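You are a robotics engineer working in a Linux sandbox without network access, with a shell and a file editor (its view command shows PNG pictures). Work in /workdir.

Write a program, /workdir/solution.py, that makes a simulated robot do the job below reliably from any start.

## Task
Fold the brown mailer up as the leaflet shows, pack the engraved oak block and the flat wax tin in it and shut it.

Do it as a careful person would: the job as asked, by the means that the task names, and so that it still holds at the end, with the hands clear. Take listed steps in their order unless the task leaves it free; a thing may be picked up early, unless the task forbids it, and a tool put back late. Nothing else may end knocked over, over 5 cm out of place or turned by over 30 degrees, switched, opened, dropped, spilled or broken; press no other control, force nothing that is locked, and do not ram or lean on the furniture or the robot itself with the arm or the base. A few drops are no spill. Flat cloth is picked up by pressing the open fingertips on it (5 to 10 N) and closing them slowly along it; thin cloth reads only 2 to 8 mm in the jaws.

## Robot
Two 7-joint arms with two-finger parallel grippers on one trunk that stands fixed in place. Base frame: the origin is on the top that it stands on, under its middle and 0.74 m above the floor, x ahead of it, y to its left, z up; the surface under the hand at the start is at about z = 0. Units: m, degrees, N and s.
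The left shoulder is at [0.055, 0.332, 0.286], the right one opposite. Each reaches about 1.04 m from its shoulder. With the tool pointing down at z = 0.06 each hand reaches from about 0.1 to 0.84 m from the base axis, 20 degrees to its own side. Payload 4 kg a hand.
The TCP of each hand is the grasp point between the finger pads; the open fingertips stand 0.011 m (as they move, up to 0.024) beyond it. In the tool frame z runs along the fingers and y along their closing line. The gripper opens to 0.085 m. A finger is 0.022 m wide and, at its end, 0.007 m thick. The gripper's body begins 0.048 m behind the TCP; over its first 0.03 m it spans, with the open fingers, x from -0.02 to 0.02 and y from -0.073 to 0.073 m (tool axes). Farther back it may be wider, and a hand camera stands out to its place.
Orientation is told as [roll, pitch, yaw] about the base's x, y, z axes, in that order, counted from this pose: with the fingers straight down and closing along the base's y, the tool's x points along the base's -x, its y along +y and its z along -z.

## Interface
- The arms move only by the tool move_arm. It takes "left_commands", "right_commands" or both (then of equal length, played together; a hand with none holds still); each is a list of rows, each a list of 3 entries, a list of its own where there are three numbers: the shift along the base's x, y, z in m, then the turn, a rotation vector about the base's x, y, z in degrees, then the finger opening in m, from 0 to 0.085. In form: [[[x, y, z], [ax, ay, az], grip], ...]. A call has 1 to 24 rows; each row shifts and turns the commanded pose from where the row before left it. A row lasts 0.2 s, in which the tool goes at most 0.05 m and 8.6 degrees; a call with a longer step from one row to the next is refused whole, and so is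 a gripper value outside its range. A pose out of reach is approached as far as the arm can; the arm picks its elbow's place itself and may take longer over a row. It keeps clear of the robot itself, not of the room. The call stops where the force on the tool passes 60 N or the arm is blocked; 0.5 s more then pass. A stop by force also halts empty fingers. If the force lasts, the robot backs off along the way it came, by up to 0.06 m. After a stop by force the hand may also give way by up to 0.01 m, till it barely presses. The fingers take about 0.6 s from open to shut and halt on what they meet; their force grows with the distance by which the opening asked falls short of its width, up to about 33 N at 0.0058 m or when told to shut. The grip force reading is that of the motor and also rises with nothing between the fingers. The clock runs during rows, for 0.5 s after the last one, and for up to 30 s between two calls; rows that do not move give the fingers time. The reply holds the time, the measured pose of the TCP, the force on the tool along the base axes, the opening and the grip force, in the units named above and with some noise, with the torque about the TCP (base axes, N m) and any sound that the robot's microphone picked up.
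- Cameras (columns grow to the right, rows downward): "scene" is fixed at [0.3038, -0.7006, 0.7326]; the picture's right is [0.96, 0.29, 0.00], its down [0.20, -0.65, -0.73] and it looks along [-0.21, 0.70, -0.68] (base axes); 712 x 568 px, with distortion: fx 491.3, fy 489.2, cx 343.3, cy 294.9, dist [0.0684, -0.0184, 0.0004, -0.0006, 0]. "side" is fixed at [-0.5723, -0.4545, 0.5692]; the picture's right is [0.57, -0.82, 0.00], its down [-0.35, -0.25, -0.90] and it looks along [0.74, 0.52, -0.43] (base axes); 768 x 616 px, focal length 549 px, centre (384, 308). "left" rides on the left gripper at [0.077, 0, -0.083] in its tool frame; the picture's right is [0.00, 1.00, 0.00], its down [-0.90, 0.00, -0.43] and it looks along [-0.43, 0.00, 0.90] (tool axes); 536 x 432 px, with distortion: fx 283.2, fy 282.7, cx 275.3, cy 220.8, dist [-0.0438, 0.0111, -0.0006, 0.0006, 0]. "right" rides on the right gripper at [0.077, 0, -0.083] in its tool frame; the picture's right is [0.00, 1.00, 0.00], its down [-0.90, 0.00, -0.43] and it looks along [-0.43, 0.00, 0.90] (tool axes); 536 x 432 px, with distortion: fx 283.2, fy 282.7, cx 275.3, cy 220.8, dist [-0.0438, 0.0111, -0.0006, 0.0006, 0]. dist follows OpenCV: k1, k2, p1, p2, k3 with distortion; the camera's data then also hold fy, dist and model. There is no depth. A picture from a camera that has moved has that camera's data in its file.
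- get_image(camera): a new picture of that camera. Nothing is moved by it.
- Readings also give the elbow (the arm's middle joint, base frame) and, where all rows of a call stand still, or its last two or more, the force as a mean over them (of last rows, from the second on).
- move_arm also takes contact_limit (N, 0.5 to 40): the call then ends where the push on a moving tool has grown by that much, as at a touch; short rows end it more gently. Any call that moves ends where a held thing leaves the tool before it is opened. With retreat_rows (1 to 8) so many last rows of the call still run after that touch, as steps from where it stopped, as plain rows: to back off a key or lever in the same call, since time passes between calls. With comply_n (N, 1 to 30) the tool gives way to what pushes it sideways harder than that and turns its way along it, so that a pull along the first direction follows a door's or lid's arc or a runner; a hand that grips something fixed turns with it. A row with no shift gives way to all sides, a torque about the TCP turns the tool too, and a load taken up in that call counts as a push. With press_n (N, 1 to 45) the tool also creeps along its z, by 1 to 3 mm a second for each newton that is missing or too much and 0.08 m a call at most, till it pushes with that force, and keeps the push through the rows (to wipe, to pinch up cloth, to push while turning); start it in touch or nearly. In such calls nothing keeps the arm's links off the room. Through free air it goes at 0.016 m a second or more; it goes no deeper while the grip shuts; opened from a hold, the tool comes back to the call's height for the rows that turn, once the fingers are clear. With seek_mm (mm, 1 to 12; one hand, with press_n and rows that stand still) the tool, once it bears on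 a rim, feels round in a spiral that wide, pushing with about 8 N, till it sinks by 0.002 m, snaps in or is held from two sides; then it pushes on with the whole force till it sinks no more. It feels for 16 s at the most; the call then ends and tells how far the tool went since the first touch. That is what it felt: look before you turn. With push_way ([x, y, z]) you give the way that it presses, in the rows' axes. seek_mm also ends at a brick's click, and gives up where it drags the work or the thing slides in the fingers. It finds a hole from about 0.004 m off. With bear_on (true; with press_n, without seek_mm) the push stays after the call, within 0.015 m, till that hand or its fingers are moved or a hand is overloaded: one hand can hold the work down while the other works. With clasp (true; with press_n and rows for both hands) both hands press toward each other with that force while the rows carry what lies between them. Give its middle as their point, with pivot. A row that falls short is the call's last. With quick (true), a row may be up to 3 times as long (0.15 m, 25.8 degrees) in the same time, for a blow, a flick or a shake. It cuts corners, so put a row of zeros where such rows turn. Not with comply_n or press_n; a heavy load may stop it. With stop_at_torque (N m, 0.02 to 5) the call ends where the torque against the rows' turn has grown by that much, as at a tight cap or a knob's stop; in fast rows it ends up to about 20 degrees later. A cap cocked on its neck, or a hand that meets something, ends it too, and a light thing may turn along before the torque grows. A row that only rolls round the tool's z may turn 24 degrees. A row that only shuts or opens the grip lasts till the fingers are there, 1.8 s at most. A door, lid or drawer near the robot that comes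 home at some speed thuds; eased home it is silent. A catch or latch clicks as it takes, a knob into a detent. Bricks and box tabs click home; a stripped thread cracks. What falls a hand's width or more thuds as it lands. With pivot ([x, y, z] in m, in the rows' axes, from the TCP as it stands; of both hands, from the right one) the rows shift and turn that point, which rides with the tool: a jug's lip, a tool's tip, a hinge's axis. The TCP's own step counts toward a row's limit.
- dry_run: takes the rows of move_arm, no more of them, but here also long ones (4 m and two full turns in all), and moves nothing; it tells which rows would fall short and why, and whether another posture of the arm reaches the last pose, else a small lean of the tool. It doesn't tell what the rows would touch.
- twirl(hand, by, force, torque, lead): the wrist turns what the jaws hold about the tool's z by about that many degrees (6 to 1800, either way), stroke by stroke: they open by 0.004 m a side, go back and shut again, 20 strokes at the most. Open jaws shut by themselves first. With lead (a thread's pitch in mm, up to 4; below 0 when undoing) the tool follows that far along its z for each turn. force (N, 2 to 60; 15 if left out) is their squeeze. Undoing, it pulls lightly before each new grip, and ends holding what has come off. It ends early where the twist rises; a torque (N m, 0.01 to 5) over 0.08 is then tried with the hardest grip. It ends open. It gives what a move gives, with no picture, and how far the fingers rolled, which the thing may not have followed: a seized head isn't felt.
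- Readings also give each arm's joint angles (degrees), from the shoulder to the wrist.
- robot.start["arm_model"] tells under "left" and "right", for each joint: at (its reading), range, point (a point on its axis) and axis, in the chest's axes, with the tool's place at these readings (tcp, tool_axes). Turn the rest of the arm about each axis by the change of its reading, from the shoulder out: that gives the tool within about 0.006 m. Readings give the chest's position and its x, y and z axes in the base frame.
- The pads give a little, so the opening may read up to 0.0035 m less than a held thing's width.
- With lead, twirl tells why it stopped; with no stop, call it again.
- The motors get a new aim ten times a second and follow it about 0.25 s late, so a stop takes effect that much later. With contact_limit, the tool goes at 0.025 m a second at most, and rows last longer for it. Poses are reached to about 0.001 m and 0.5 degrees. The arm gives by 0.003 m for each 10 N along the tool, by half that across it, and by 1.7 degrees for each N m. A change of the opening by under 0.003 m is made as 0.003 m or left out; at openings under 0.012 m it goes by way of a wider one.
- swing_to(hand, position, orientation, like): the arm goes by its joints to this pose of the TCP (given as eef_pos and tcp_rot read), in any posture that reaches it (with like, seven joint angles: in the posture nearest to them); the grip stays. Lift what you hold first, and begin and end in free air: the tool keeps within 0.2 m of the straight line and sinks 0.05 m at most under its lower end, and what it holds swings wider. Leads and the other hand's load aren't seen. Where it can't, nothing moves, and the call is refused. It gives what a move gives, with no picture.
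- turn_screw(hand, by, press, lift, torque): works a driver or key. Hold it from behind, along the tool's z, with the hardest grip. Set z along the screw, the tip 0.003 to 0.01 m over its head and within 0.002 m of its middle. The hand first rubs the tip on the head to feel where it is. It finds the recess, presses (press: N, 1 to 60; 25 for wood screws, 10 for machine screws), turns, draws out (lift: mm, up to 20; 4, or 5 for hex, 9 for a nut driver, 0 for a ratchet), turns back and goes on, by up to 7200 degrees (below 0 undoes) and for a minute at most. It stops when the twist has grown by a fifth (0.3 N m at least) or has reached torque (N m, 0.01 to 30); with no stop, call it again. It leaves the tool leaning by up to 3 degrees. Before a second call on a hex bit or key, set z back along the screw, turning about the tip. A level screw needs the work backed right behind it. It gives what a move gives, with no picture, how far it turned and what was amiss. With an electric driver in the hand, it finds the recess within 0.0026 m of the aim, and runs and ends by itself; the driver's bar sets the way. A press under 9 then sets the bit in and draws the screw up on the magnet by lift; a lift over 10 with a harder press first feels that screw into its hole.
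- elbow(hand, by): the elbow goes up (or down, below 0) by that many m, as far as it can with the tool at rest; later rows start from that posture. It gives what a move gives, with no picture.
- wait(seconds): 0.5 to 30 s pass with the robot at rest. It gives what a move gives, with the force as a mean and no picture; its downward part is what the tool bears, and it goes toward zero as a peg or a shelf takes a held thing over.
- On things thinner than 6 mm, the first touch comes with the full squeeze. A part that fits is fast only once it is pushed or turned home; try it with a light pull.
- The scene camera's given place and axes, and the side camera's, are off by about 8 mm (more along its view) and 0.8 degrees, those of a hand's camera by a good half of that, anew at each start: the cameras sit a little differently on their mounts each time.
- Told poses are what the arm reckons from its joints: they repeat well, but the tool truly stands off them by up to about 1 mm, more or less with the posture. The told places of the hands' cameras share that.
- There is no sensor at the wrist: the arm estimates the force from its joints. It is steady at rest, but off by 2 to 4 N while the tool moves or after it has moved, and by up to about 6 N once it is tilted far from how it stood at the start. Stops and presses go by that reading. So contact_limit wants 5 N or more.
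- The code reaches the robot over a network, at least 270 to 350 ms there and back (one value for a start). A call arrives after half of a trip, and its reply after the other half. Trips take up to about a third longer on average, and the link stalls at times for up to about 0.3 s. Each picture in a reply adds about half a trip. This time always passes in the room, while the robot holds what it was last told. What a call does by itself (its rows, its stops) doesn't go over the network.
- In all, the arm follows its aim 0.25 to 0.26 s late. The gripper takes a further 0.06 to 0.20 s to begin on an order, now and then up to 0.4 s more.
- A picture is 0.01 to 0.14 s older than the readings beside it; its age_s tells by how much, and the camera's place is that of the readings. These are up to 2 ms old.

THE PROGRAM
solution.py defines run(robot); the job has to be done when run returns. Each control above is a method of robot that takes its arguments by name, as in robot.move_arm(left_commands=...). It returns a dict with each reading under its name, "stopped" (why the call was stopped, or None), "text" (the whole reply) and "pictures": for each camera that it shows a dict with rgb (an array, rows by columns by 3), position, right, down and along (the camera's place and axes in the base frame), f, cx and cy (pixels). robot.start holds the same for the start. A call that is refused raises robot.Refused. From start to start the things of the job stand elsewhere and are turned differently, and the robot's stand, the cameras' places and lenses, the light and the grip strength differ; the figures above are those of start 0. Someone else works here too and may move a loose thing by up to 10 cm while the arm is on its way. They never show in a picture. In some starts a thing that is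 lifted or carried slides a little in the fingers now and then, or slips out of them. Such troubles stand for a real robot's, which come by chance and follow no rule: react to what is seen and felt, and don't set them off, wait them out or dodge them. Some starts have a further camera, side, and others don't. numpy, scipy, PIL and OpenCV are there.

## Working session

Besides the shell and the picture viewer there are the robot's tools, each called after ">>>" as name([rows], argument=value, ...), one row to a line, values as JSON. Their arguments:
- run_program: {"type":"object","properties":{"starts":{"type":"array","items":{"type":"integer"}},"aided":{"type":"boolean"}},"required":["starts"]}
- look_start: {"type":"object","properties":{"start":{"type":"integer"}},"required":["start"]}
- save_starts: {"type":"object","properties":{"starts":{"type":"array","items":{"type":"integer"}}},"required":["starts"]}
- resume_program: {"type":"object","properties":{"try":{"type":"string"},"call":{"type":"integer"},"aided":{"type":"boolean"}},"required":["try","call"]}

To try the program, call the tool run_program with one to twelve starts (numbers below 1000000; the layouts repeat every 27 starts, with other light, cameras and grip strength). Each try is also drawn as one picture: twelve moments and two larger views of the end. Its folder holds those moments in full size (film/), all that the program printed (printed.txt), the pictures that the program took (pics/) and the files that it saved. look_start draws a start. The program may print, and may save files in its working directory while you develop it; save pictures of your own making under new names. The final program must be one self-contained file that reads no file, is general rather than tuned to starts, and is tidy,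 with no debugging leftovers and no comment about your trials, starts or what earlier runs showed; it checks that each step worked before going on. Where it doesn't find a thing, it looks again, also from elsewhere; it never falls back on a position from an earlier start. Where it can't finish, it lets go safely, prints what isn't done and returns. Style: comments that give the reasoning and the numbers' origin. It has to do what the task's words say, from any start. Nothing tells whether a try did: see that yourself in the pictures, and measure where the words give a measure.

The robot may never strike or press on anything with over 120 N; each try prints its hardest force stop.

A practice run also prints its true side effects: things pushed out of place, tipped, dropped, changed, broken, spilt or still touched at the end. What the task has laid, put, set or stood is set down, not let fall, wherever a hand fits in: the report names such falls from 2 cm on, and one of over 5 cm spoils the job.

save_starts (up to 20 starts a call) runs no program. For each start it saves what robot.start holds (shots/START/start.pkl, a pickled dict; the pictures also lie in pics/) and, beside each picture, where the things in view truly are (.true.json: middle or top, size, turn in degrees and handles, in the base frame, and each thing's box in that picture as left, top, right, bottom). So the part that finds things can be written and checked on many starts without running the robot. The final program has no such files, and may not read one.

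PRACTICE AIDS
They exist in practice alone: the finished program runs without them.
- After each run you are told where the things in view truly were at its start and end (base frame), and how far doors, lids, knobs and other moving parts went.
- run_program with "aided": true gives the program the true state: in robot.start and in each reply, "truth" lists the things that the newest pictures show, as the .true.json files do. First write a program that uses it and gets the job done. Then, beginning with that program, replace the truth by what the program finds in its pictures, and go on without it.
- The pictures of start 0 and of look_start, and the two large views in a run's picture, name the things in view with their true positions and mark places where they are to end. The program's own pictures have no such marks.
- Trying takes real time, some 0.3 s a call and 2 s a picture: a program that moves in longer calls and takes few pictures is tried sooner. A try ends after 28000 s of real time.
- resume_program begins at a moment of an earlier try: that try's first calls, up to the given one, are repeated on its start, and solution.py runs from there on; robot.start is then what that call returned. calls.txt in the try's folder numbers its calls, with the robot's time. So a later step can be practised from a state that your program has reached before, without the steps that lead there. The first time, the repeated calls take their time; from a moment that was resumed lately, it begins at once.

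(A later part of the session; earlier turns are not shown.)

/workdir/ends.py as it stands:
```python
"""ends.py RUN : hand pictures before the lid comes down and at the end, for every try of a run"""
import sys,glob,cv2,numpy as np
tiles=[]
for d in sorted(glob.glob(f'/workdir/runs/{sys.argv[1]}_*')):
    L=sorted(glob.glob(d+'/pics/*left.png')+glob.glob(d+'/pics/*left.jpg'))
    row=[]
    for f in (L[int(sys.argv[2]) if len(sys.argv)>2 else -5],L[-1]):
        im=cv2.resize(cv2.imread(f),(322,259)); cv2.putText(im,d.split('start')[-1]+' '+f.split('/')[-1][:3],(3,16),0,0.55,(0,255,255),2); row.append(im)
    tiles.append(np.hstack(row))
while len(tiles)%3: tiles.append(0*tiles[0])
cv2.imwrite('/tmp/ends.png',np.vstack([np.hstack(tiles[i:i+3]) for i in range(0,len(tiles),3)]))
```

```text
truly, parts that move: brown mailer right front ear turns from 90 (shut) to 0 (open) degrees: -0 at the start, -0 to 144.2 on the way, 89.5 at the end; brown mailer front wall turns from 90 (shut) to 0 (open) degrees: 0 at the start, 0 to 127.3 on the way, 89.3 at the end; brown mailer right outer wall turns from 90 (shut) to 0 (open) degrees: 0 at the start, 0 to 90.4 on the way, 89.6 at the end; brown mailer left front ear turns from 90 (shut) to 0 (open) degrees: -0 at the start, -0 to 144.9 on the way, 89.5 at the end; brown mailer right wall top turns from 90 (shut) to 0 (open) degrees: 0 at the start, 0 to 94.1 on the way, 90.2 at the end; brown mailer right inner wall turns from 90 (shut) to 0 (open) degrees: 0 at the start, -0.1 to 122 on the way, 89.2 at the end; brown mailer left outer wall turns from 90 (shut) to 0 (open) degrees: 0 at the start, 0 to 90.4 on the way, 89.6 at the end; brown mailer right back ear turns from 90 (shut) to 0 (open) degrees: 0 at the start, -77.8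 to 145.1 on the way, 89.6 at the end
The mailer is folded, packed and shut.

start 1084: the program ran to its end; ended at 1660 s after 587 calls; force stops 0; side effects: none; picture: runs/110_start1084/film.png
truly, at the start (base frame, m): brown mailer middle [0.21, 0.18, 0.002], turned 66.0 degrees; engraved oak block middle [0.07, -0.149, 0.01], turned -175.0 degrees; brown mailer inside top [0.207, 0.182, 0.003], turned 66.0 degrees; flat wax tin middle [0.14, 0.617, 0.01], turned 138.0 degrees; brown mailer left front ear middle [0.245, 0.026, 0.002], turned to -0.0 degrees (shut 90.0, open 0.0); brown mailer front wall middle [0.297, 0.142, 0.002], turned to 0.0 degrees (shut 90.0, open 0.0); mailer leaflet middle [-0.107, 0.618, 0.133], turned 82.0 degrees; brown mailer left outer wall middle [0.156, 0.054, 0.002], turned to 0.0 degrees (shut 90.0, open 0.0); brown mailer left wall top middle [0.141, 0.021, 0.002], turned to 0.0 degrees (shut 90.0, open 0.0); brown mailer right front ear middle [0.347, 0.26, 0.002], turned to -0.0 degrees (shut 90.0, open 0.0); brown mailer left inner wall middle [0.126, -0.013, 0.002], turned to 0.0 degrees (shut 90.0, open 0.0); brown mailer right outer wall middle [0.265, 0.306, 0.002], turned to 0.0 degrees (shut 90.0, open 0.0); brown mailer left back ear middle [0.074, 0.101, 0.002], turned to 0.0 degrees (shut 90.0, open 0.0); brown mailer back wall middle [0.123, 0.218, 0.002], turned to -0.0 degrees (shut 90.0, open 0.0); brown mailer right wall top middle [0.28, 0.339, 0.002], turned to 0.0 degrees (shut 90.0, open 0.0); dark oak plank middle [0.287, 1.035, 0.01], turned 174.0 degrees
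truly, at the end (base frame, m): brown mailer middle [0.213, 0.02, 0.002], turned -90.0 degrees; engraved oak block middle [0.221, -0.01, 0.013], turned 0.0 degrees; brown mailer inside top [0.217, 0.02, 0.003], turned -90.0 degrees; flat wax tin middle [0.21, 0.054, 0.013], turned -82.0 degrees; brown mailer left wall top middle [0.213, 0.12, 0.068], turned to 91.5 degrees (shut 90.0, open 0.0); brown mailer right wall top middle [0.213, -0.08, 0.068], turned to 91.3 degrees (shut 90.0, open 0.0); brown mailer left back ear middle [0.246, 0.12, 0.033], turned to 89.6 degrees (shut 90.0, open 0.0); brown mailer left lid wing middle [0.213, 0.112, 0.043], turned to 89.1 degrees (shut 90.0, open 0.0); brown mailer left outer wall middle [0.213, 0.123, 0.035], turned to 89.6 degrees (shut 90.0, open 0.0); brown mailer left inner wall middle [0.213, 0.116, 0.035], turned to 87.9 degrees (shut 90.0, open 0.0); brown mailer right back ear middle [0.246, -0.08, 0.033], turned to 89.6 degrees (shut 90.0, open 0.0); brown mailer left front ear middle [0.178, 0.12, 0.034], turned to 89.5 degrees (shut 90.0, open 0.0); brown mailer right lid wing middle [0.213, -0.073, 0.043], turned to 89.1 degrees (shut 90.0, open 0.0); brown mailer right outer wall middle [0.213, -0.084, 0.035], turned to 89.6 degrees (shut 90.0, open 0.0); brown mailer right inner wall middle [0.213, -0.077, 0.035], turned to 88.1 degrees (shut 90.0, open 0.0); brown mailer lid middle [0.213, 0.02, 0.068], turned to 89.8 degrees (shut 90.0, open 0.0)
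truly, parts that move: brown mailer left front ear turns from 90 (shut) to 0 (open) degrees: -0 at the start, -0 to 147.1 on the way, 89.5 at the end; brown mailer front wall turns from 90 (shut) to 0 (open) degrees: 0 at the start, 0 to 128.1 on the way, 89.3 at the end; brown mailer left outer wall turns from 90 (shut) to 0 (open) degrees: 0 at the start, 0 to 90.4 on the way, 89.6 at the end; brown mailer left wall top turns from 90 (shut) to 0 (open) degrees: 0 at the start, 0 to 99.1 on the way, 91.5 at the end; brown mailer right front ear turns from 90 (shut) to 0 (open) degrees: -0 at the start, -0 to 140.9 on the way, 89.5 at the end; brown mailer left inner wall turns from 90 (shut) to 0 (open) degrees: 0 at the start, -0.1 to 107.9 on the way, 87.9 at the end; brown mailer right outer wall turns from 90 (shut) to 0 (open) degrees: 0 at the start, -1.2 to 90.4 on the way, 89.6 at the end; brown mailer left back ear turns from 90 (shut) to 0 (open) degrees: 0 at the start, -77.5 to 145.5 on the way, 89.6 at the end
Trying to pack the block: the block is not in the fingers.
Trying to pack the block: the block is not in the fingers.
Trying to pack the block: the block did not go into its place.
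The mailer is folded, packed and shut.

start 1087: the program ran to its end; ended at 1464 s after 514 calls; force stops 0; side effects: none; picture: runs/110_start1087/film.png
truly, at the start (base frame, m): brown mailer middle [0.126, -0.115, 0.002], turned -87.0 degrees; engraved oak block middle [0.062, 0.181, 0.01], turned 60.0 degrees; brown mailer inside top [0.13, -0.115, 0.003], turned -87.0 degrees; flat wax tin middle [0.194, -0.444, 0.01], turned -146.0 degrees; brown mailer left lid wing middle [0.309, 0.011, 0.002], turned to 0.0 degrees (shut 90.0, open 0.0); brown mailer tuck flap middle [0.404, -0.101, 0.002], turned to -0.0 degrees (shut 90.0, open 0.0); brown mailer lid middle [0.315, -0.106, 0.002], turned to -0.0 degrees (shut 90.0, open 0.0); brown mailer left back ear middle [0.213, 0.017, 0.002], turned to 0.0 degrees (shut 90.0, open 0.0); brown mailer back wall middle [0.221, -0.11, 0.002], turned to -0.0 degrees (shut 90.0, open 0.0); brown mailer right lid wing middle [0.321, -0.222, 0.002], turned to 0.0 degrees (shut 90.0, open 0.0); brown mailer left outer wall middle [0.119, 0.021, 0.002], turned to 0.0 degrees (shut 90.0, open 0.0); brown mailer left wall top middle [0.117, 0.058, 0.002], turned to 0.0 degrees (shut 90.0, open 0.0); brown mailer right back ear middle [0.227, -0.238, 0.002], turned to 0.0 degrees (shut 90.0, open 0.0); brown mailer left inner wall middle [0.115, 0.095, 0.002], turned to 0.0 degrees (shut 90.0, open 0.0); mailer leaflet middle [0.382, -0.574, 0.133], turned -96.0 degrees; brown mailer right outer wall middle [0.134, -0.252, 0.002], turned to 0.0 degrees (shut 90.0, open 0.0)
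truly, at the end (base frame, m): brown mailer middle [0.203, 0.017, 0.002], turned -90.0 degrees; engraved oak block middle [0.212, -0.008, 0.013], turned 0.0 degrees; brown mailer inside top [0.207, 0.017, 0.003], turned -90.0 degrees; flat wax tin middle [0.199, 0.058, 0.013], turned 34.0 degrees; brown mailer left wall top middle [0.203, 0.117, 0.068], turned to 91.6 degrees (shut 90.0, open 0.0); brown mailer right wall top middle [0.204, -0.083, 0.069], turned to 90.9 degrees (shut 90.0, open 0.0); brown mailer left back ear middle [0.236, 0.117, 0.033], turned to 89.6 degrees (shut 90.0, open 0.0); brown mailer left lid wing middle [0.203, 0.109, 0.042], turned to 89.1 degrees (shut 90.0, open 0.0); brown mailer left outer wall middle [0.203, 0.121, 0.035], turned to 89.6 degrees (shut 90.0, open 0.0); brown mailer left inner wall middle [0.203, 0.113, 0.035], turned to 87.8 degrees (shut 90.0, open 0.0); brown mailer right back ear middle [0.237, -0.083, 0.033], turned to 89.6 degrees (shut 90.0, open 0.0); brown mailer right lid wing middle [0.204, -0.075, 0.042], turned to 89.1 degrees (shut 90.0, open 0.0); brown mailer right outer wall middle [0.204, -0.086, 0.035], turned to 89.6 degrees (shut 90.0, open 0.0); brown mailer right inner wall middle [0.204, -0.079, 0.035], turned to 88.5 degrees (shut 90.0, open 0.0); brown mailer lid middle [0.204, 0.017, 0.067], turned to 90.2 degrees (shut 90.0, open 0.0); brown mailer right front ear middle [0.169, -0.083, 0.034], turned to 89.5 degrees (shut 90.0, open 0.0)
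truly, parts that move: brown mailer left lid wing turns from 90 (shut) to 0 (open) degrees: 0 at the start, -1.1 to 105.9 on the way, 89.1 at the end; brown mailer tuck flap turns from 90 (shut) to 0 (open) degrees: -0 at the start, -0.7 to 124.8 on the way, 89.4 at the end; brown mailer lid turns from 90 (shut) to 0 (open) degrees: -0 at the start, -87.3 to 107.2 on the way, 90.2 at the end; brown mailer left back ear turns from 90 (shut) to 0 (open) degrees: 0 at the start, -77.3 to 142 on the way, 89.6 at the end; brown mailer back wall turns from 90 (shut) to 0 (open) degrees: -0 at the start, -0.8 to 161.8 on the way, 91 at the end; brown mailer right lid wing turns from 90 (shut) to 0 (open) degrees: 0 at the start, 0 to 103.6 on the way, 89.1 at the end; brown mailer left outer wall turns from 90 (shut) to 0 (open) degrees: 0 at the start, 0 to 90.4 on the way, 89.6 at the end; brown mailer left wall top turns from 90 (shut) to 0 (open) degrees: 0 at the start, 0 to 98.2 on the way, 91.6 at the end
Trying to pack the block: the block is not in the fingers.
The mailer is folded, packed and shut.

start 1088: the program ran to its end; ended at 1326 s after 478 calls; force stops 0; side effects: none; picture: runs/110_start1088/film.png
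truly, at the start (base frame, m): brown mailer middle [0.201, 0.117, 0.002], turned -117.0 degrees; engraved oak block middle [0.173, 0.425, 0.01], turned -132.0 degrees; brown mailer inside top [0.204, 0.115, 0.003], turned -117.0 degrees; flat wax tin middle [0.242, -0.147, 0.01], turned -178.0 degrees; brown mailer lid middle [0.368, 0.03, 0.002], turned to -0.0 degrees (shut 90.0, open 0.0); brown mailer back wall middle [0.285, 0.073, 0.002], turned to -0.0 degrees (shut 90.0, open 0.0); brown mailer left lid wing middle [0.422, 0.134, 0.002], turned to 0.0 degrees (shut 90.0, open 0.0); brown mailer tuck flap middle [0.448, -0.011, 0.002], turned to -0.0 degrees (shut 90.0, open 0.0); brown mailer left back ear middle [0.342, 0.187, 0.002], turned to 0.0 degrees (shut 90.0, open 0.0); brown mailer right lid wing middle [0.315, -0.074, 0.002], turned to 0.0 degrees (shut 90.0, open 0.0); brown mailer right back ear middle [0.226, -0.04, 0.002], turned to 0.0 degrees (shut 90.0, open 0.0); brown mailer left outer wall middle [0.263, 0.239, 0.002], turned to 0.0 degrees (shut 90.0, open 0.0); brown mailer left wall top middle [0.28, 0.271, 0.002], turned to 0.0 degrees (shut 90.0, open 0.0); brown mailer right outer wall middle [0.138, -0.005, 0.002], turned to 0.0 degrees (shut 90.0, open 0.0); brown mailer left inner wall middle [0.297, 0.304, 0.002], turned to 0.0 degrees (shut 90.0, open 0.0); brown mailer right wall top middle [0.121, -0.038, 0.002], turned to 0.0 degrees (shut 90.0, open 0.0)
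truly, at the end (base frame, m): brown mailer middle [0.207, 0.022, 0.002], turned -90.0 degrees; engraved oak block middle [0.215, -0.005, 0.013], turned 0.0 degrees; brown mailer inside top [0.211, 0.022, 0.003], turned -90.0 degrees; flat wax tin middle [0.2, 0.059, 0.013], turned -39.0 degrees; mailer leaflet middle [0.441, -0.326, 0.133], turned -96.0 degrees; brown mailer left wall top middle [0.207, 0.122, 0.068], turned to 91.7 degrees (shut 90.0, open 0.0); brown mailer right wall top middle [0.208, -0.078, 0.068], turned to 91.0 degrees (shut 90.0, open 0.0); brown mailer left back ear middle [0.24, 0.122, 0.033], turned to 89.6 degrees (shut 90.0, open 0.0); brown mailer left lid wing middle [0.207, 0.114, 0.043], turned to 89.1 degrees (shut 90.0, open 0.0); brown mailer left outer wall middle [0.207, 0.125, 0.035], turned to 89.6 degrees (shut 90.0, open 0.0); brown mailer left inner wall middle [0.207, 0.118, 0.035], turned to 87.7 degrees (shut 90.0, open 0.0); brown mailer right back ear middle [0.241, -0.078, 0.033], turned to 89.6 degrees (shut 90.0, open 0.0); brown mailer left front ear middle [0.173, 0.122, 0.034], turned to 89.5 degrees (shut 90.0, open 0.0); brown mailer right lid wing middle [0.207, -0.071, 0.043], turned to 89.1 degrees (shut 90.0, open 0.0); brown mailer right outer wall middle [0.208, -0.082, 0.035], turned to 89.6 degrees (shut 90.0, open 0.0); brown mailer right inner wall middle [0.208, -0.075, 0.035], turned to 88.4 degrees (shut 90.0, open 0.0)
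truly, parts that move: brown mailer lid turns from 90 (shut) to 0 (open) degrees: -0 at the start, -87.2 to 104.5 on the way, 89.5 at the end; brown mailer back wall turns from 90 (shut) to 0 (open) degrees: -0 at the start, -0.6 to 161.9 on the way, 91 at the end; brown mailer left lid wing turns from 90 (shut) to 0 (open) degrees: 0 at the start, -1.4 to 104.3 on the way, 89.1 at the end; brown mailer tuck flap turns from 90 (shut) to 0 (open) degrees: -0 at the start, -0 to 111 on the way, 90.1 at the end; brown mailer left back ear turns from 90 (shut) to 0 (open) degrees: 0 at the start, -77.5 to 145 on the way, 89.6 at the end; brown mailer right lid wing turns from 90 (shut) to 0 (open) degrees: 0 at the start, -0.2 to 105.1 on the way, 89.1 at the end; brown mailer right back ear turns from 90 (shut) to 0 (open) degrees: 0 at the start, -77.5 to 145.6 on the way, 89.6 at the end; brown mailer left outer wall turns from 90 (shut) to 0 (open) degrees: 0 at the start, 0 to 90.4 on the way, 89.6 at the end
The mailer is folded, packed and shut.

start 1089: the program ran to its end; ended at 1300 s after 464 calls; force stops 0; side effects: none; picture: runs/110_start1089/film.png
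truly, at the start (base frame, m): brown mailer middle [0.169, 0.159, 0.002], turned -77.0 degrees; engraved oak block middle [0.145, 0.552, 0.01], turned 86.0 degrees; brown mailer inside top [0.173, 0.16, 0.003], turned -77.0 degrees; flat wax tin middle [0.121, -0.228, 0.01], turned 85.0 degrees; brown mailer right lid wing middle [0.38, 0.087, 0.002], turned to 0.0 degrees (shut 90.0, open 0.0); brown mailer right back ear middle [0.289, 0.056, 0.002], turned to 0.0 degrees (shut 90.0, open 0.0); brown mailer lid middle [0.353, 0.201, 0.002], turned to -0.0 degrees (shut 90.0, open 0.0); brown mailer back wall middle [0.262, 0.181, 0.002], turned to -0.0 degrees (shut 90.0, open 0.0); brown mailer right outer wall middle [0.2, 0.026, 0.002], turned to 0.0 degrees (shut 90.0, open 0.0); brown mailer right wall top middle [0.208, -0.01, 0.002], turned to 0.0 degrees (shut 90.0, open 0.0); brown mailer right inner wall middle [0.216, -0.046, 0.002], turned to 0.0 degrees (shut 90.0, open 0.0); mailer leaflet middle [0.441, -0.226, 0.133], turned -96.0 degrees; brown mailer tuck flap middle [0.44, 0.221, 0.002], turned to -0.0 degrees (shut 90.0, open 0.0); brown mailer right front ear middle [0.106, 0.014, 0.002], turned to -0.0 degrees (shut 90.0, open 0.0); brown mailer left lid wing middle [0.327, 0.316, 0.002], turned to 0.0 degrees (shut 90.0, open 0.0); brown mailer left back ear middle [0.232, 0.304, 0.002], turned to 0.0 degrees (shut 90.0, open 0.0)
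truly, at the end (base frame, m): brown mailer middle [0.214, 0.021, 0.002], turned -89.0 degrees; engraved oak block middle [0.222, -0.007, 0.013], turned -179.0 degrees; brown mailer inside top [0.218, 0.021, 0.003], turned -89.0 degrees; flat wax tin middle [0.211, 0.056, 0.013], turned -155.0 degrees; mailer leaflet middle [0.441, -0.226, 0.133], turned -96.0 degrees; brown mailer left wall top middle [0.213, 0.121, 0.068], turned to 91.8 degrees (shut 90.0, open 0.0); brown mailer right wall top middle [0.216, -0.08, 0.068], turned to 91.1 degrees (shut 90.0, open 0.0); brown mailer left back ear middle [0.246, 0.121, 0.033], turned to 89.6 degrees (shut 90.0, open 0.0); brown mailer left lid wing middle [0.213, 0.113, 0.043], turned to 89.1 degrees (shut 90.0, open 0.0); brown mailer left outer wall middle [0.213, 0.124, 0.035], turned to 89.6 degrees (shut 90.0, open 0.0); brown mailer left inner wall middle [0.213, 0.117, 0.035], turned to 87.6 degrees (shut 90.0, open 0.0); brown mailer left front ear middle [0.179, 0.12, 0.034], turned to 89.5 degrees (shut 90.0, open 0.0); brown mailer right back ear middle [0.249, -0.079, 0.033], turned to 89.6 degrees (shut 90.0, open 0.0); brown mailer right lid wing middle [0.216, -0.072, 0.043], turned to 89.1 degrees (shut 90.0, open 0.0); brown mailer right outer wall middle [0.216, -0.083, 0.035], turned to 89.6 degrees (shut 90.0, open 0.0); brown mailer right inner wall middle [0.216, -0.076, 0.035], turned to 88.2 degrees (shut 90.0, open 0.0)
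truly, parts that move: brown mailer right lid wing turns from 90 (shut) to 0 (open) degrees: 0 at the start, -0.3 to 105.5 on the way, 89.1 at the end; brown mailer right back ear turns from 90 (shut) to 0 (open) degrees: 0 at the start, -78.2 to 143.6 on the way, 89.6 at the end; brown mailer lid turns from 90 (shut) to 0 (open) degrees: -0 at the start, -87.2 to 104.5 on the way, 89.9 at the end; brown mailer back wall turns from 90 (shut) to 0 (open) degrees: -0 at the start, -0.6 to 162.1 on the way, 91 at the end; brown mailer right outer wall turns from 90 (shut) to 0 (open) degrees: 0 at the start, -1.1 to 90.4 on the way, 89.6 at the end; brown mailer right wall top turns from 90 (shut) to 0 (open) degrees: 0 at the start, 0 to 94.1 on the way, 91.1 at the end; brown mailer right inner wall turns from 90 (shut) to 0 (open) degrees: 0 at the start, 0 to 110.2 on the way, 88.2 at the end; brown mailer tuck flap turns from 90 (shut) to 0 (open) degrees: -0 at the start, -0 to 107.4 on the way, 89.8 at the end
The mailer is folded, packed and shut.

start 1093: the program ran to its end; ended at 1320 s after 481 calls; force stops 0; side effects: none; picture: runs/110_start1093/film.png
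truly, at the start (base frame, m): brown mailer middle [0.171, 0.139, 0.002], turned 103.0 degrees; engraved oak block middle [0.059, -0.208, 0.01], turned 34.0 degrees; brown mailer inside top [0.167, 0.139, 0.003], turned 103.0 degrees; flat wax tin middle [0.314, 0.508, 0.01], turned 35.0 degrees; brown mailer left front ear middle [0.292, 0.037, 0.002], turned to -0.0 degrees (shut 90.0, open 0.0); brown mailer front wall middle [0.263, 0.162, 0.002], turned to 0.0 degrees (shut 90.0, open 0.0); brown mailer left outer wall middle [0.203, 0.006, 0.002], turned to 0.0 degrees (shut 90.0, open 0.0); brown mailer left wall top middle [0.211, -0.03, 0.002], turned to 0.0 degrees (shut 90.0, open 0.0); brown mailer left inner wall middle [0.22, -0.065, 0.002], turned to 0.0 degrees (shut 90.0, open 0.0); brown mailer left back ear middle [0.109, -0.006, 0.002], turned to 0.0 degrees (shut 90.0, open 0.0); brown mailer right front ear middle [0.232, 0.285, 0.002], turned to -0.0 degrees (shut 90.0, open 0.0); brown mailer back wall middle [0.078, 0.117, 0.002], turned to -0.0 degrees (shut 90.0, open 0.0)
truly, at the end (base frame, m): brown mailer middle [0.211, 0.022, 0.002], turned -89.0 degrees; engraved oak block middle [0.22, -0.006, 0.013], turned -179.0 degrees; brown mailer inside top [0.215, 0.022, 0.003], turned -89.0 degrees; flat wax tin middle [0.207, 0.058, 0.013], turned 170.0 degrees; brown mailer left wall top middle [0.21, 0.122, 0.068], turned to 91.9 degrees (shut 90.0, open 0.0); brown mailer right wall top middle [0.213, -0.079, 0.069], turned to 90.8 degrees (shut 90.0, open 0.0); brown mailer left back ear middle [0.243, 0.122, 0.033], turned to 89.6 degrees (shut 90.0, open 0.0); brown mailer left lid wing middle [0.21, 0.114, 0.043], turned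 to 89.1 degrees (shut 90.0, open 0.0); brown mailer left outer wall middle [0.21, 0.125, 0.035], turned to 89.6 degrees (shut 90.0, open 0.0); brown mailer left inner wall middle [0.21, 0.118, 0.035], turned to 87.5 degrees (shut 90.0, open 0.0); brown mailer left front ear middle [0.175, 0.121, 0.034], turned to 89.5 degrees (shut 90.0, open 0.0); brown mailer right back ear middle [0.246, -0.078, 0.033], turned to 89.6 degrees (shut 90.0, open 0.0); brown mailer right lid wing middle [0.212, -0.071, 0.043], turned to 89.1 degrees (shut 90.0, open 0.0); brown mailer right outer wall middle [0.213, -0.082, 0.035], turned to 89.6 degrees (shut 90.0, open 0.0); brown mailer right inner wall middle [0.213, -0.075, 0.035], turned to 88.6 degrees (shut 90.0, open 0.0); brown mailer lid middle [0.211, 0.022, 0.068], turned to 89.5 degrees (shut 90.0, open 0.0)
truly, parts that move: brown mailer left front ear turns from 90 (shut) to 0 (open) degrees: -0 at the start, -0 to 145.9 on the way, 89.5 at the end; brown mailer front wall turns from 90 (shut) to 0 (open) degrees: 0 at the start, 0 to 129.2 on the way, 89.3 at the end; brown mailer left outer wall turns from 90 (shut) to 0 (open) degrees: 0 at the start, 0 to 90.4 on the way, 89.6 at the end; brown mailer left wall top turns from 90 (shut) to 0 (open) degrees: 0 at the start, 0 to 98.5 on the way, 91.9 at the end; brown mailer left inner wall turns from 90 (shut) to 0 (open) degrees: 0 at the start, 0 to 106.7 on the way, 87.5 at the end; brown mailer left back ear turns from 90 (shut) to 0 (open) degrees: 0 at the start, -77.7 to 145.6 on the way, 89.6 at the end; brown mailer right front ear turns from 90 (shut) to 0 (open) degrees: -0 at the start, -0 to 144.7 on the way, 89.5 at the end; brown mailer back wall turns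 from 90 (shut) to 0 (open) degrees: -0 at the start, -0.7 to 161.9 on the way, 91 at the end
Trying to move the block and the tin out of the way: the block is not in the fingers.
The mailer is folded, packed and shut.

start 1102: the program ran to its end; ended at 1241 s after 447 calls; force stops 0; side effects: none; picture: runs/110_start1102/film.png
truly, at the start (base frame, m): brown mailer middle [0.141, 0.12, 0.002], turned 96.0 degrees; engraved oak block middle [0.015, -0.143, 0.01], turned 27.0 degrees; brown mailer inside top [0.137, 0.12, 0.003], turned 96.0 degrees; flat wax tin middle [0.287, 0.48, 0.01], turned 11.0 degrees; brown mailer left front ear middle [0.248, 0.003, 0.002], turned to -0.0 degrees (shut 90.0, open 0.0); brown mailer front wall middle [0.235, 0.13, 0.002], turned to 0.0 degrees (shut 90.0, open 0.0); brown mailer left outer wall middle [0.156, -0.016, 0.002], turned to 0.0 degrees (shut 90.0, open 0.0); brown mailer left wall top middle [0.159, -0.053, 0.002], turned to 0.0 degrees (shut 90.0, open 0.0); brown mailer right front ear middle [0.221, 0.257, 0.002], turned to -0.0 degrees (shut 90.0, open 0.0); brown mailer left inner wall middle [0.163, -0.089, 0.002], turned to 0.0 degrees (shut 90.0, open 0.0); brown mailer right outer wall middle [0.127, 0.256, 0.002], turned to 0.0 degrees (shut 90.0, open 0.0); brown mailer left back ear middle [0.061, -0.016, 0.002], turned to 0.0 degrees (shut 90.0, open 0.0)
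truly, at the end (base frame, m): brown mailer middle [0.209, 0.021, 0.002], turned -91.0 degrees; engraved oak block middle [0.217, -0.006, 0.013], turned 179.0 degrees; brown mailer inside top [0.213, 0.021, 0.003], turned -91.0 degrees; flat wax tin middle [0.204, 0.06, 0.013], turned 145.0 degrees; brown mailer left wall top middle [0.211, 0.121, 0.068], turned to 91.9 degrees (shut 90.0, open 0.0); brown mailer right wall top middle [0.208, -0.079, 0.068], turned to 91.3 degrees (shut 90.0, open 0.0); brown mailer left back ear middle [0.244, 0.121, 0.033], turned to 89.6 degrees (shut 90.0, open 0.0); brown mailer left lid wing middle [0.211, 0.114, 0.043], turned to 89.1 degrees (shut 90.0, open 0.0); brown mailer left outer wall middle [0.211, 0.125, 0.035], turned to 89.6 degrees (shut 90.0, open 0.0); brown mailer left inner wall middle [0.211, 0.118, 0.035], turned to 87.5 degrees (shut 90.0, open 0.0); brown mailer left front ear middle [0.176, 0.122, 0.034], turned to 89.5 degrees (shut 90.0, open 0.0); brown mailer right back ear middle [0.241, -0.079, 0.033], turned to 89.6 degrees (shut 90.0, open 0.0); brown mailer right lid wing middle [0.208, -0.071, 0.043], turned to 89.1 degrees (shut 90.0, open 0.0); brown mailer right outer wall middle [0.208, -0.082, 0.035], turned to 89.6 degrees (shut 90.0, open 0.0); brown mailer right inner wall middle [0.208, -0.075, 0.035], turned to 88.1 degrees (shut 90.0, open 0.0); brown mailer lid middle [0.209, 0.021, 0.068], turned to 89.6 degrees (shut 90.0, open 0.0)
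truly, parts that move: brown mailer left front ear turns from 90 (shut) to 0 (open) degrees: -0 at the start, -0 to 143.6 on the way, 89.5 at the end; brown mailer front wall turns from 90 (shut) to 0 (open) degrees: 0 at the start, 0 to 127.7 on the way, 89.3 at the end; brown mailer left outer wall turns from 90 (shut) to 0 (open) degrees: 0 at the start, 0 to 90.4 on the way, 89.6 at the end; brown mailer left wall top turns from 90 (shut) to 0 (open) degrees: 0 at the start, -0.1 to 98.2 on the way, 91.9 at the end; brown mailer right front ear turns from 90 (shut) to 0 (open) degrees: -0 at the start, -0 to 144.8 on the way, 89.5 at the end; brown mailer left inner wall turns from 90 (shut) to 0 (open) degrees: 0 at the start, 0 to 108.2 on the way, 87.5 at the end; brown mailer right outer wall turns from 90 (shut) to 0 (open) degrees: 0 at the start, -0.6 to 90.4 on the way, 89.6 at the end; brown mailer left back ear turns from 90 (shut) to 0 (open) degrees: 0 at the start, -77.1 to 144.5 on the way, 89.6 at the end
The mailer is folded, packed and shut.

start 1103: the program ran to its end; ended at 1202 s after 447 calls; force stops 0; side effects: none; picture: runs/110_start1103/film.png
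truly, at the start (base frame, m): brown mailer middle [0.16, 0.144, 0.002], turned 108.0 degrees; engraved oak block middle [0.054, -0.176, 0.01], turned 43.0 degrees; brown mailer inside top [0.156, 0.143, 0.003], turned 108.0 degrees; flat wax tin middle [0.232, 0.455, 0.01], turned 106.0 degrees; brown mailer left front ear middle [0.288, 0.052, 0.002], turned to -0.0 degrees (shut 90.0, open 0.0); brown mailer left wall top middle [0.213, -0.021, 0.002], turned to 0.0 degrees (shut 90.0, open 0.0); brown mailer left outer wall middle [0.201, 0.014, 0.002], turned to 0.0 degrees (shut 90.0, open 0.0); brown mailer left inner wall middle [0.224, -0.056, 0.002], turned to 0.0 degrees (shut 90.0, open 0.0); brown mailer front wall middle [0.25, 0.173, 0.002], turned to 0.0 degrees (shut 90.0, open 0.0); brown mailer left back ear middle [0.109, -0.006, 0.002], turned to 0.0 degrees (shut 90.0, open 0.0); brown mailer right front ear middle [0.21, 0.294, 0.002], turned to -0.0 degrees (shut 90.0, open 0.0); brown mailer back wall middle [0.069, 0.115, 0.002], turned to -0.0 degrees (shut 90.0, open 0.0); brown mailer right outer wall middle [0.118, 0.275, 0.002], turned to 0.0 degrees (shut 90.0, open 0.0); brown mailer left lid wing middle [0.015, -0.025, 0.002], turned to 0.0 degrees (shut 90.0, open 0.0)
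truly, at the end (base frame, m): brown mailer middle [0.213, 0.018, 0.002], turned -89.0 degrees; engraved oak block middle [0.221, -0.007, 0.013], turned -179.0 degrees; brown mailer inside top [0.217, 0.018, 0.003], turned -89.0 degrees; flat wax tin middle [0.21, 0.056, 0.013], turned -148.0 degrees; brown mailer left wall top middle [0.212, 0.118, 0.068], turned to 91.9 degrees (shut 90.0, open 0.0); brown mailer right wall top middle [0.214, -0.082, 0.068], turned to 91.2 degrees (shut 90.0, open 0.0); brown mailer left back ear middle [0.245, 0.119, 0.033], turned to 89.6 degrees (shut 90.0, open 0.0); brown mailer left lid wing middle [0.212, 0.11, 0.043], turned to 89.1 degrees (shut 90.0, open 0.0); brown mailer left outer wall middle [0.211, 0.122, 0.035], turned to 89.6 degrees (shut 90.0, open 0.0); brown mailer left inner wall middle [0.212, 0.114, 0.035], turned to 87.5 degrees (shut 90.0, open 0.0); brown mailer right back ear middle [0.248, -0.082, 0.033], turned to 89.6 degrees (shut 90.0, open 0.0); brown mailer left front ear middle [0.177, 0.118, 0.034], turned to 89.5 degrees (shut 90.0, open 0.0); brown mailer right lid wing middle [0.214, -0.074, 0.043], turned to 89.1 degrees (shut 90.0, open 0.0); brown mailer right outer wall middle [0.214, -0.085, 0.035], turned to 89.6 degrees (shut 90.0, open 0.0); brown mailer right inner wall middle [0.214, -0.078, 0.035], turned to 88.1 degrees (shut 90.0, open 0.0); brown mailer lid middle [0.213, 0.018, 0.068], turned to 89.5 degrees (shut 90.0, open 0.0)
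truly, parts that move: brown mailer left front ear turns from 90 (shut) to 0 (open) degrees: -0 at the start, -0 to 144.9 on the way, 89.5 at the end; brown mailer left wall top turns from 90 (shut) to 0 (open) degrees: 0 at the start, 0 to 98.1 on the way, 91.9 at the end; brown mailer left outer wall turns from 90 (shut) to 0 (open) degrees: 0 at the start, 0 to 90.4 on the way, 89.6 at the end; brown mailer left inner wall turns from 90 (shut) to 0 (open) degrees: 0 at the start, 0 to 103.7 on the way, 87.5 at the end; brown mailer front wall turns from 90 (shut) to 0 (open) degrees: 0 at the start, 0 to 128.5 on the way, 89.3 at the end; brown mailer left back ear turns from 90 (shut) to 0 (open) degrees: 0 at the start, -77.8 to 143.9 on the way, 89.6 at the end; brown mailer right front ear turns from 90 (shut) to 0 (open) degrees: -0 at the start, -0 to 146.3 on the way, 89.5 at the end; brown mailer back wall turns from 90 (shut) to 0 (open) degrees: -0 at the start, -0.7 to 161.9 on the way, 91 at the end
The mailer is folded, packed and shut.

start 1104: the program ran to its end; ended at 1414 s after 499 calls; force stops 0; side effects: none; picture: runs/110_start1104/film.png
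truly, at the start (base frame, m): brown mailer middle [0.176, 0.087, 0.002], turned -103.0 degrees; engraved oak block middle [0.175, 0.4, 0.01], turned -37.0 degrees; brown mailer inside top [0.18, 0.086, 0.003], turned -103.0 degrees; flat wax tin middle [0.221, -0.133, 0.01], turned -162.0 degrees; brown mailer lid middle [0.36, 0.046, 0.002], turned to 0.0 degrees (shut 90.0, open 0.0); brown mailer tuck flap middle [0.447, 0.026, 0.002], turned to 0.0 degrees (shut 90.0, open 0.0); brown mailer right lid wing middle [0.335, -0.068, 0.002], turned to -0.0 degrees (shut 90.0, open 0.0); brown mailer back wall middle [0.269, 0.066, 0.002], turned to 0.0 degrees (shut 90.0, open 0.0); brown mailer left lid wing middle [0.386, 0.16, 0.002], turned to 0.0 degrees (shut 90.0, open 0.0); brown mailer right back ear middle [0.24, -0.058, 0.002], turned to 0.0 degrees (shut 90.0, open 0.0); brown mailer left back ear middle [0.295, 0.191, 0.002], turned to 0.0 degrees (shut 90.0, open 0.0); brown mailer right outer wall middle [0.146, -0.046, 0.002], turned to 0.0 degrees (shut 90.0, open 0.0); brown mailer right wall top middle [0.138, -0.082, 0.002], turned to 0.0 degrees (shut 90.0, open 0.0); brown mailer left outer wall middle [0.206, 0.221, 0.002], turned to -0.0 degrees (shut 90.0, open 0.0); brown mailer right inner wall middle [0.13, -0.118, 0.002], turned to 0.0 degrees (shut 90.0, open 0.0); mailer leaflet middle [0.441, -0.314, 0.133], turned -95.0 degrees
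truly, at the end (base frame, m): brown mailer middle [0.212, 0.02, 0.002], turned -90.0 degrees; engraved oak block middle [0.219, -0.008, 0.013], turned 0.0 degrees; brown mailer inside top [0.216, 0.02, 0.003], turned -90.0 degrees; flat wax tin middle [0.208, 0.056, 0.013], turned 63.0 degrees; mailer leaflet middle [0.442, -0.314, 0.133], turned -95.0 degrees; brown mailer left wall top middle [0.212, 0.12, 0.068], turned to 92.2 degrees (shut 90.0, open 0.0); brown mailer right wall top middle [0.212, -0.08, 0.068], turned to 91.7 degrees (shut 90.0, open 0.0); brown mailer left back ear middle [0.245, 0.12, 0.033], turned to 89.6 degrees (shut 90.0, open 0.0); brown mailer left lid wing middle [0.212, 0.112, 0.043], turned to 89.1 degrees (shut 90.0, open 0.0); brown mailer left outer wall middle [0.212, 0.123, 0.035], turned to 89.6 degrees (shut 90.0, open 0.0); brown mailer left inner wall middle [0.212, 0.116, 0.035], turned to 87.2 degrees (shut 90.0, open 0.0); brown mailer right back ear middle [0.245, -0.08, 0.033], turned to 89.6 degrees (shut 90.0, open 0.0); brown mailer left front ear middle [0.177, 0.12, 0.034], turned to 89.5 degrees (shut 90.0, open 0.0); brown mailer right lid wing middle [0.212, -0.073, 0.043], turned to 89.1 degrees (shut 90.0, open 0.0); brown mailer right outer wall middle [0.212, -0.084, 0.035], turned to 89.6 degrees (shut 90.0, open 0.0); brown mailer right inner wall middle [0.212, -0.076, 0.035], turned to 87.7 degrees (shut 90.0, open 0.0)
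truly, parts that move: brown mailer lid turns from 90 (shut) to 0 (open) degrees: 0 at the start, -87.8 to 104.5 on the way, 89.7 at the end; brown mailer tuck flap turns from 90 (shut) to 0 (open) degrees: 0 at the start, 0 to 109.4 on the way, 90 at the end; brown mailer right lid wing turns from 90 (shut) to 0 (open) degrees: -0 at the start, -0 to 105.7 on the way, 89.1 at the end; brown mailer back wall turns from 90 (shut) to 0 (open) degrees: 0 at the start, -0.8 to 162 on the way, 91 at the end; brown mailer left lid wing turns from 90 (shut) to 0 (open) degrees: 0 at the start, -1.5 to 104.3 on the way, 89.1 at the end; brown mailer right back ear turns from 90 (shut) to 0 (open) degrees: 0 at the start, -77.4 to 145.4 on the way, 89.6 at the end; brown mailer left back ear turns from 90 (shut) to 0 (open) degrees: 0 at the start, -77.4 to 145.7 on the way, 89.6 at the end; brown mailer right outer wall turns from 90 (shut) to 0 (open) degrees: 0 at the start, -0.2 to 90.4 on the way, 89.6 at the end
Trying to crease the back wall: the mailer has moved.
The mailer is folded, packed and shut.

start 1105: the program ran to its end; ended at 1313 s after 480 calls; force stops 0; side effects: none; picture: runs/110_start1105/film.png
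truly, at the start (base frame, m): brown mailer middle [0.147, 0.16, 0.002], turned -91.0 degrees; engraved oak block middle [0.19, 0.494, 0.01], turned -43.0 degrees; brown mailer inside top [0.151, 0.16, 0.003], turned -91.0 degrees; flat wax tin middle [0.101, -0.225, 0.01], turned -124.0 degrees; brown mailer right lid wing middle [0.333, 0.039, 0.002], turned to 0.0 degrees (shut 90.0, open 0.0); brown mailer lid middle [0.335, 0.156, 0.002], turned to -0.0 degrees (shut 90.0, open 0.0); brown mailer tuck flap middle [0.425, 0.154, 0.002], turned to -0.0 degrees (shut 90.0, open 0.0); brown mailer right back ear middle [0.237, 0.031, 0.002], turned to 0.0 degrees (shut 90.0, open 0.0); brown mailer back wall middle [0.242, 0.158, 0.002], turned to -0.0 degrees (shut 90.0, open 0.0); brown mailer left lid wing middle [0.338, 0.273, 0.002], turned to 0.0 degrees (shut 90.0, open 0.0); brown mailer right outer wall middle [0.143, 0.023, 0.002], turned to 0.0 degrees (shut 90.0, open 0.0); brown mailer right wall top middle [0.143, -0.014, 0.002], turned to 0.0 degrees (shut 90.0, open 0.0); brown mailer right inner wall middle [0.142, -0.05, 0.002], turned to 0.0 degrees (shut 90.0, open 0.0); brown mailer left back ear middle [0.243, 0.286, 0.002], turned to 0.0 degrees (shut 90.0, open 0.0); mailer leaflet middle [0.431, -0.317, 0.133], turned -92.0 degrees; brown mailer right front ear middle [0.05, 0.035, 0.002], turned to -0.0 degrees (shut 90.0, open 0.0)
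truly, at the end (base frame, m): brown mailer middle [0.207, 0.02, 0.002], turned -89.0 degrees; engraved oak block middle [0.215, -0.008, 0.013], turned 1.0 degrees; brown mailer inside top [0.211, 0.02, 0.003], turned -89.0 degrees; flat wax tin middle [0.201, 0.054, 0.013], turned -34.0 degrees; mailer leaflet middle [0.431, -0.317, 0.133], turned -92.0 degrees; brown mailer left wall top middle [0.206, 0.12, 0.068], turned to 91.8 degrees (shut 90.0, open 0.0); brown mailer right wall top middle [0.209, -0.08, 0.068], turned to 91.4 degrees (shut 90.0, open 0.0); brown mailer left back ear middle [0.239, 0.121, 0.033], turned to 89.6 degrees (shut 90.0, open 0.0); brown mailer left lid wing middle [0.206, 0.112, 0.043], turned to 89.1 degrees (shut 90.0, open 0.0); brown mailer left outer wall middle [0.206, 0.124, 0.035], turned to 89.6 degrees (shut 90.0, open 0.0); brown mailer left inner wall middle [0.206, 0.116, 0.035], turned to 87.6 degrees (shut 90.0, open 0.0); brown mailer right back ear middle [0.243, -0.079, 0.033], turned to 89.6 degrees (shut 90.0, open 0.0); brown mailer right lid wing middle [0.209, -0.072, 0.043], turned to 89.1 degrees (shut 90.0, open 0.0); brown mailer right outer wall middle [0.209, -0.083, 0.035], turned to 89.6 degrees (shut 90.0, open 0.0); brown mailer right inner wall middle [0.209, -0.076, 0.035], turned to 88.0 degrees (shut 90.0, open 0.0); brown mailer lid middle [0.208, 0.02, 0.068], turned to 89.7 degrees (shut 90.0, open 0.0)
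truly, parts that move: brown mailer right lid wing turns from 90 (shut) to 0 (open) degrees: 0 at the start, 0 to 105.4 on the way, 89.1 at the end; brown mailer lid turns from 90 (shut) to 0 (open) degrees: -0 at the start, -87.2 to 107 on the way, 89.7 at the end; brown mailer tuck flap turns from 90 (shut) to 0 (open) degrees: -0 at the start, -0.7 to 109.8 on the way, 89.9 at the end; brown mailer right back ear turns from 90 (shut) to 0 (open) degrees: 0 at the start, -77.9 to 143.7 on the way, 89.6 at the end; brown mailer back wall turns from 90 (shut) to 0 (open) degrees: -0 at the start, -0.8 to 161.9 on the way, 90.9 at the end; brown mailer left lid wing turns from 90 (shut) to 0 (open) degrees: 0 at the start, -2 to 103.7 on the way, 89.1 at the end; brown mailer right outer wall turns from 90 (shut) to 0 (open) degrees: 0 at the start, -1.4 to 90.4 on the way, 89.6 at the end; brown mailer right wall top turns from 90 (shut) to 0 (open) degrees: 0 at the start, 0 to 94.1 on the way, 91.4 at the end
The mailer is folded, packed and shut.
```

```bash
cd /workdir && python3 ends.py 110 -7 && python3 -c "
import cv2; im=cv2.imread('/tmp/ends.png'); cv2.imwrite('/tmp/ends.png',cv2.resize(im,None,fx=.75,fy=.75,interpolation=cv2.INTER_AREA))"; cmp solution.py solution_110.py && cmp solution.py runs/110_start1080/solution.py && echo same; sed -n 1,32p solution.py; grep -n -i "open(\|pickle\|truth\|debug\|TODO\|trial\|earlier\|start [0-9]\|layout\|print(" solution.py; python3 - <<'E'
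import ast,re
s=open('/workdir/solution.py').read(); t=ast.parse(s)
names=[n.name for n in ast.walk(t) if isinstance(n,(ast.FunctionDef,ast.ClassDef))]+[x.id for n in t.body if isinstance(n,ast.Assign) for x in ast.walk(n) if isinstance(x,ast.Name) and isinstance(x.ctx,ast.Store)]
print('unused:',[n for n in set(names) if len(re.findall(r'\b'+n+r'\b',s))<2])
E
```

```text
same
"""Folds a die-cut mailer, packs an oak block and a wax tin in it and shuts it.

Lengths are in mm and angles in degrees. A hand's pose is that of the tip of its shut fingers.
Poses on the mailer are given in its own frame: the origin under the middle of its base, u from
the front wall toward the lid, v to the left, z up.

Creased card springs back to about 0.56 of the angle at which it was held, so every flap is folded
well past its place and held there for some seconds. The blank weighs next to nothing, so one hand
holds it while the other folds.
"""
import contextlib
import itertools
import re

import cv2
import numpy as np
from scipy import ndimage, optimize
from scipy.spatial.transform import Rotation


class Trouble(Exception):
    """A step did not go as planned."""


# ---------------------------------------------------------------- geometry

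def sind(angle):
    return np.sin(np.radians(angle))


def cosd(angle):
    return np.cos(np.radians(angle))
475:def footprint(shape):
548:        def misses(trial):
549:            points = edge_points(shape_of(trial))
551:                                  for view, rim, camera in zip(views, rims, cameras_of(trial))])
552:            return np.r_[tolerance * np.arctan(off / tolerance), 8 * (trial - start) / slack]
554:        def slopes(trial):
555:            return np.array([misses(trial + nudge) - misses(trial - nudge)
638:        near = footprint([(Slab([(60, -400), (270, -400), (270, 400), (60, 400)], 0), Frame())])
683:            trials = [place @ flat(*move) for move in itertools.product(shifts, shifts, range(-30, 31, 6))]
684:            misses = rim_misses(views, mailer_shape(place, angles), [trial @ place.inverse() for trial in trials])
685:            best = min([best] + [fitted(trials[i]) for i in np.argsort(misses)[:3]], key=lambda found: found[0])
695:            ground = plan['bare'] + plan['brown'] * footprint(mailer)
707:        plan, near = merged(views, height=BLOCK[2] + CARD / 2), grown(footprint(mailer), ITEM_RADIUS[name] / CELL)
1091:        self.table = (merged(views)['bare'] > 0.5) | grown(footprint(things), 4)
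1226:            return grown(footprint(self.shape()), 70 / CELL)
1235:        return grown(footprint(sum(shapes, [])), 28 / CELL)
1250:        taken = self.bench() | grown(footprint(others), 30 / CELL)   # with room for the fingers
1334:            if (footprint(item_shape(name, self.place_of(name))) & self.bench()).any():
1807:                print(f'Trying to {what}: {trouble}.')
1817:            print('Not done: ' + '; '.join(what for what, _ in steps[index:]) + '.')
1819:    print('The mailer is folded, packed and shut.')
unused: ['run', '__matmul__', '__call__']
```

View /tmp/ends.png

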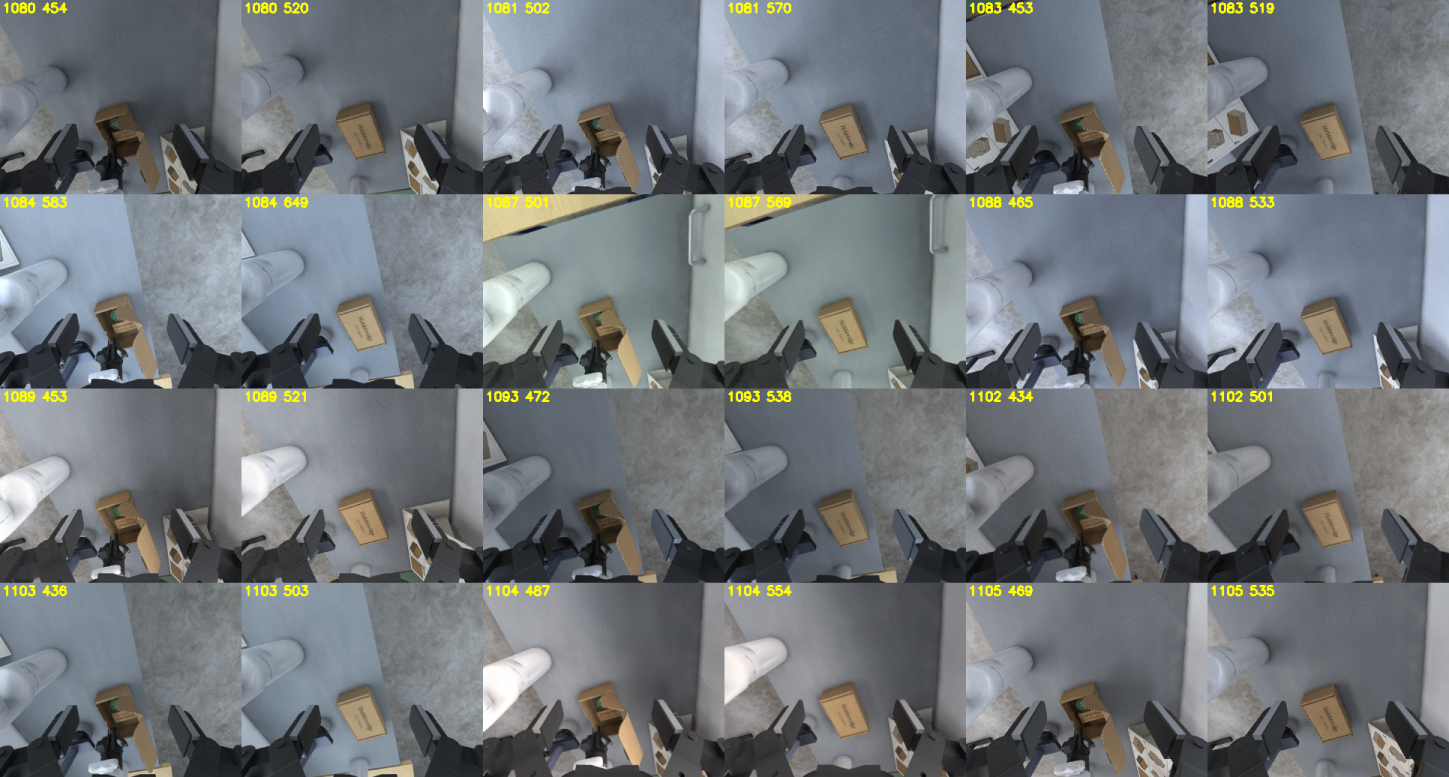

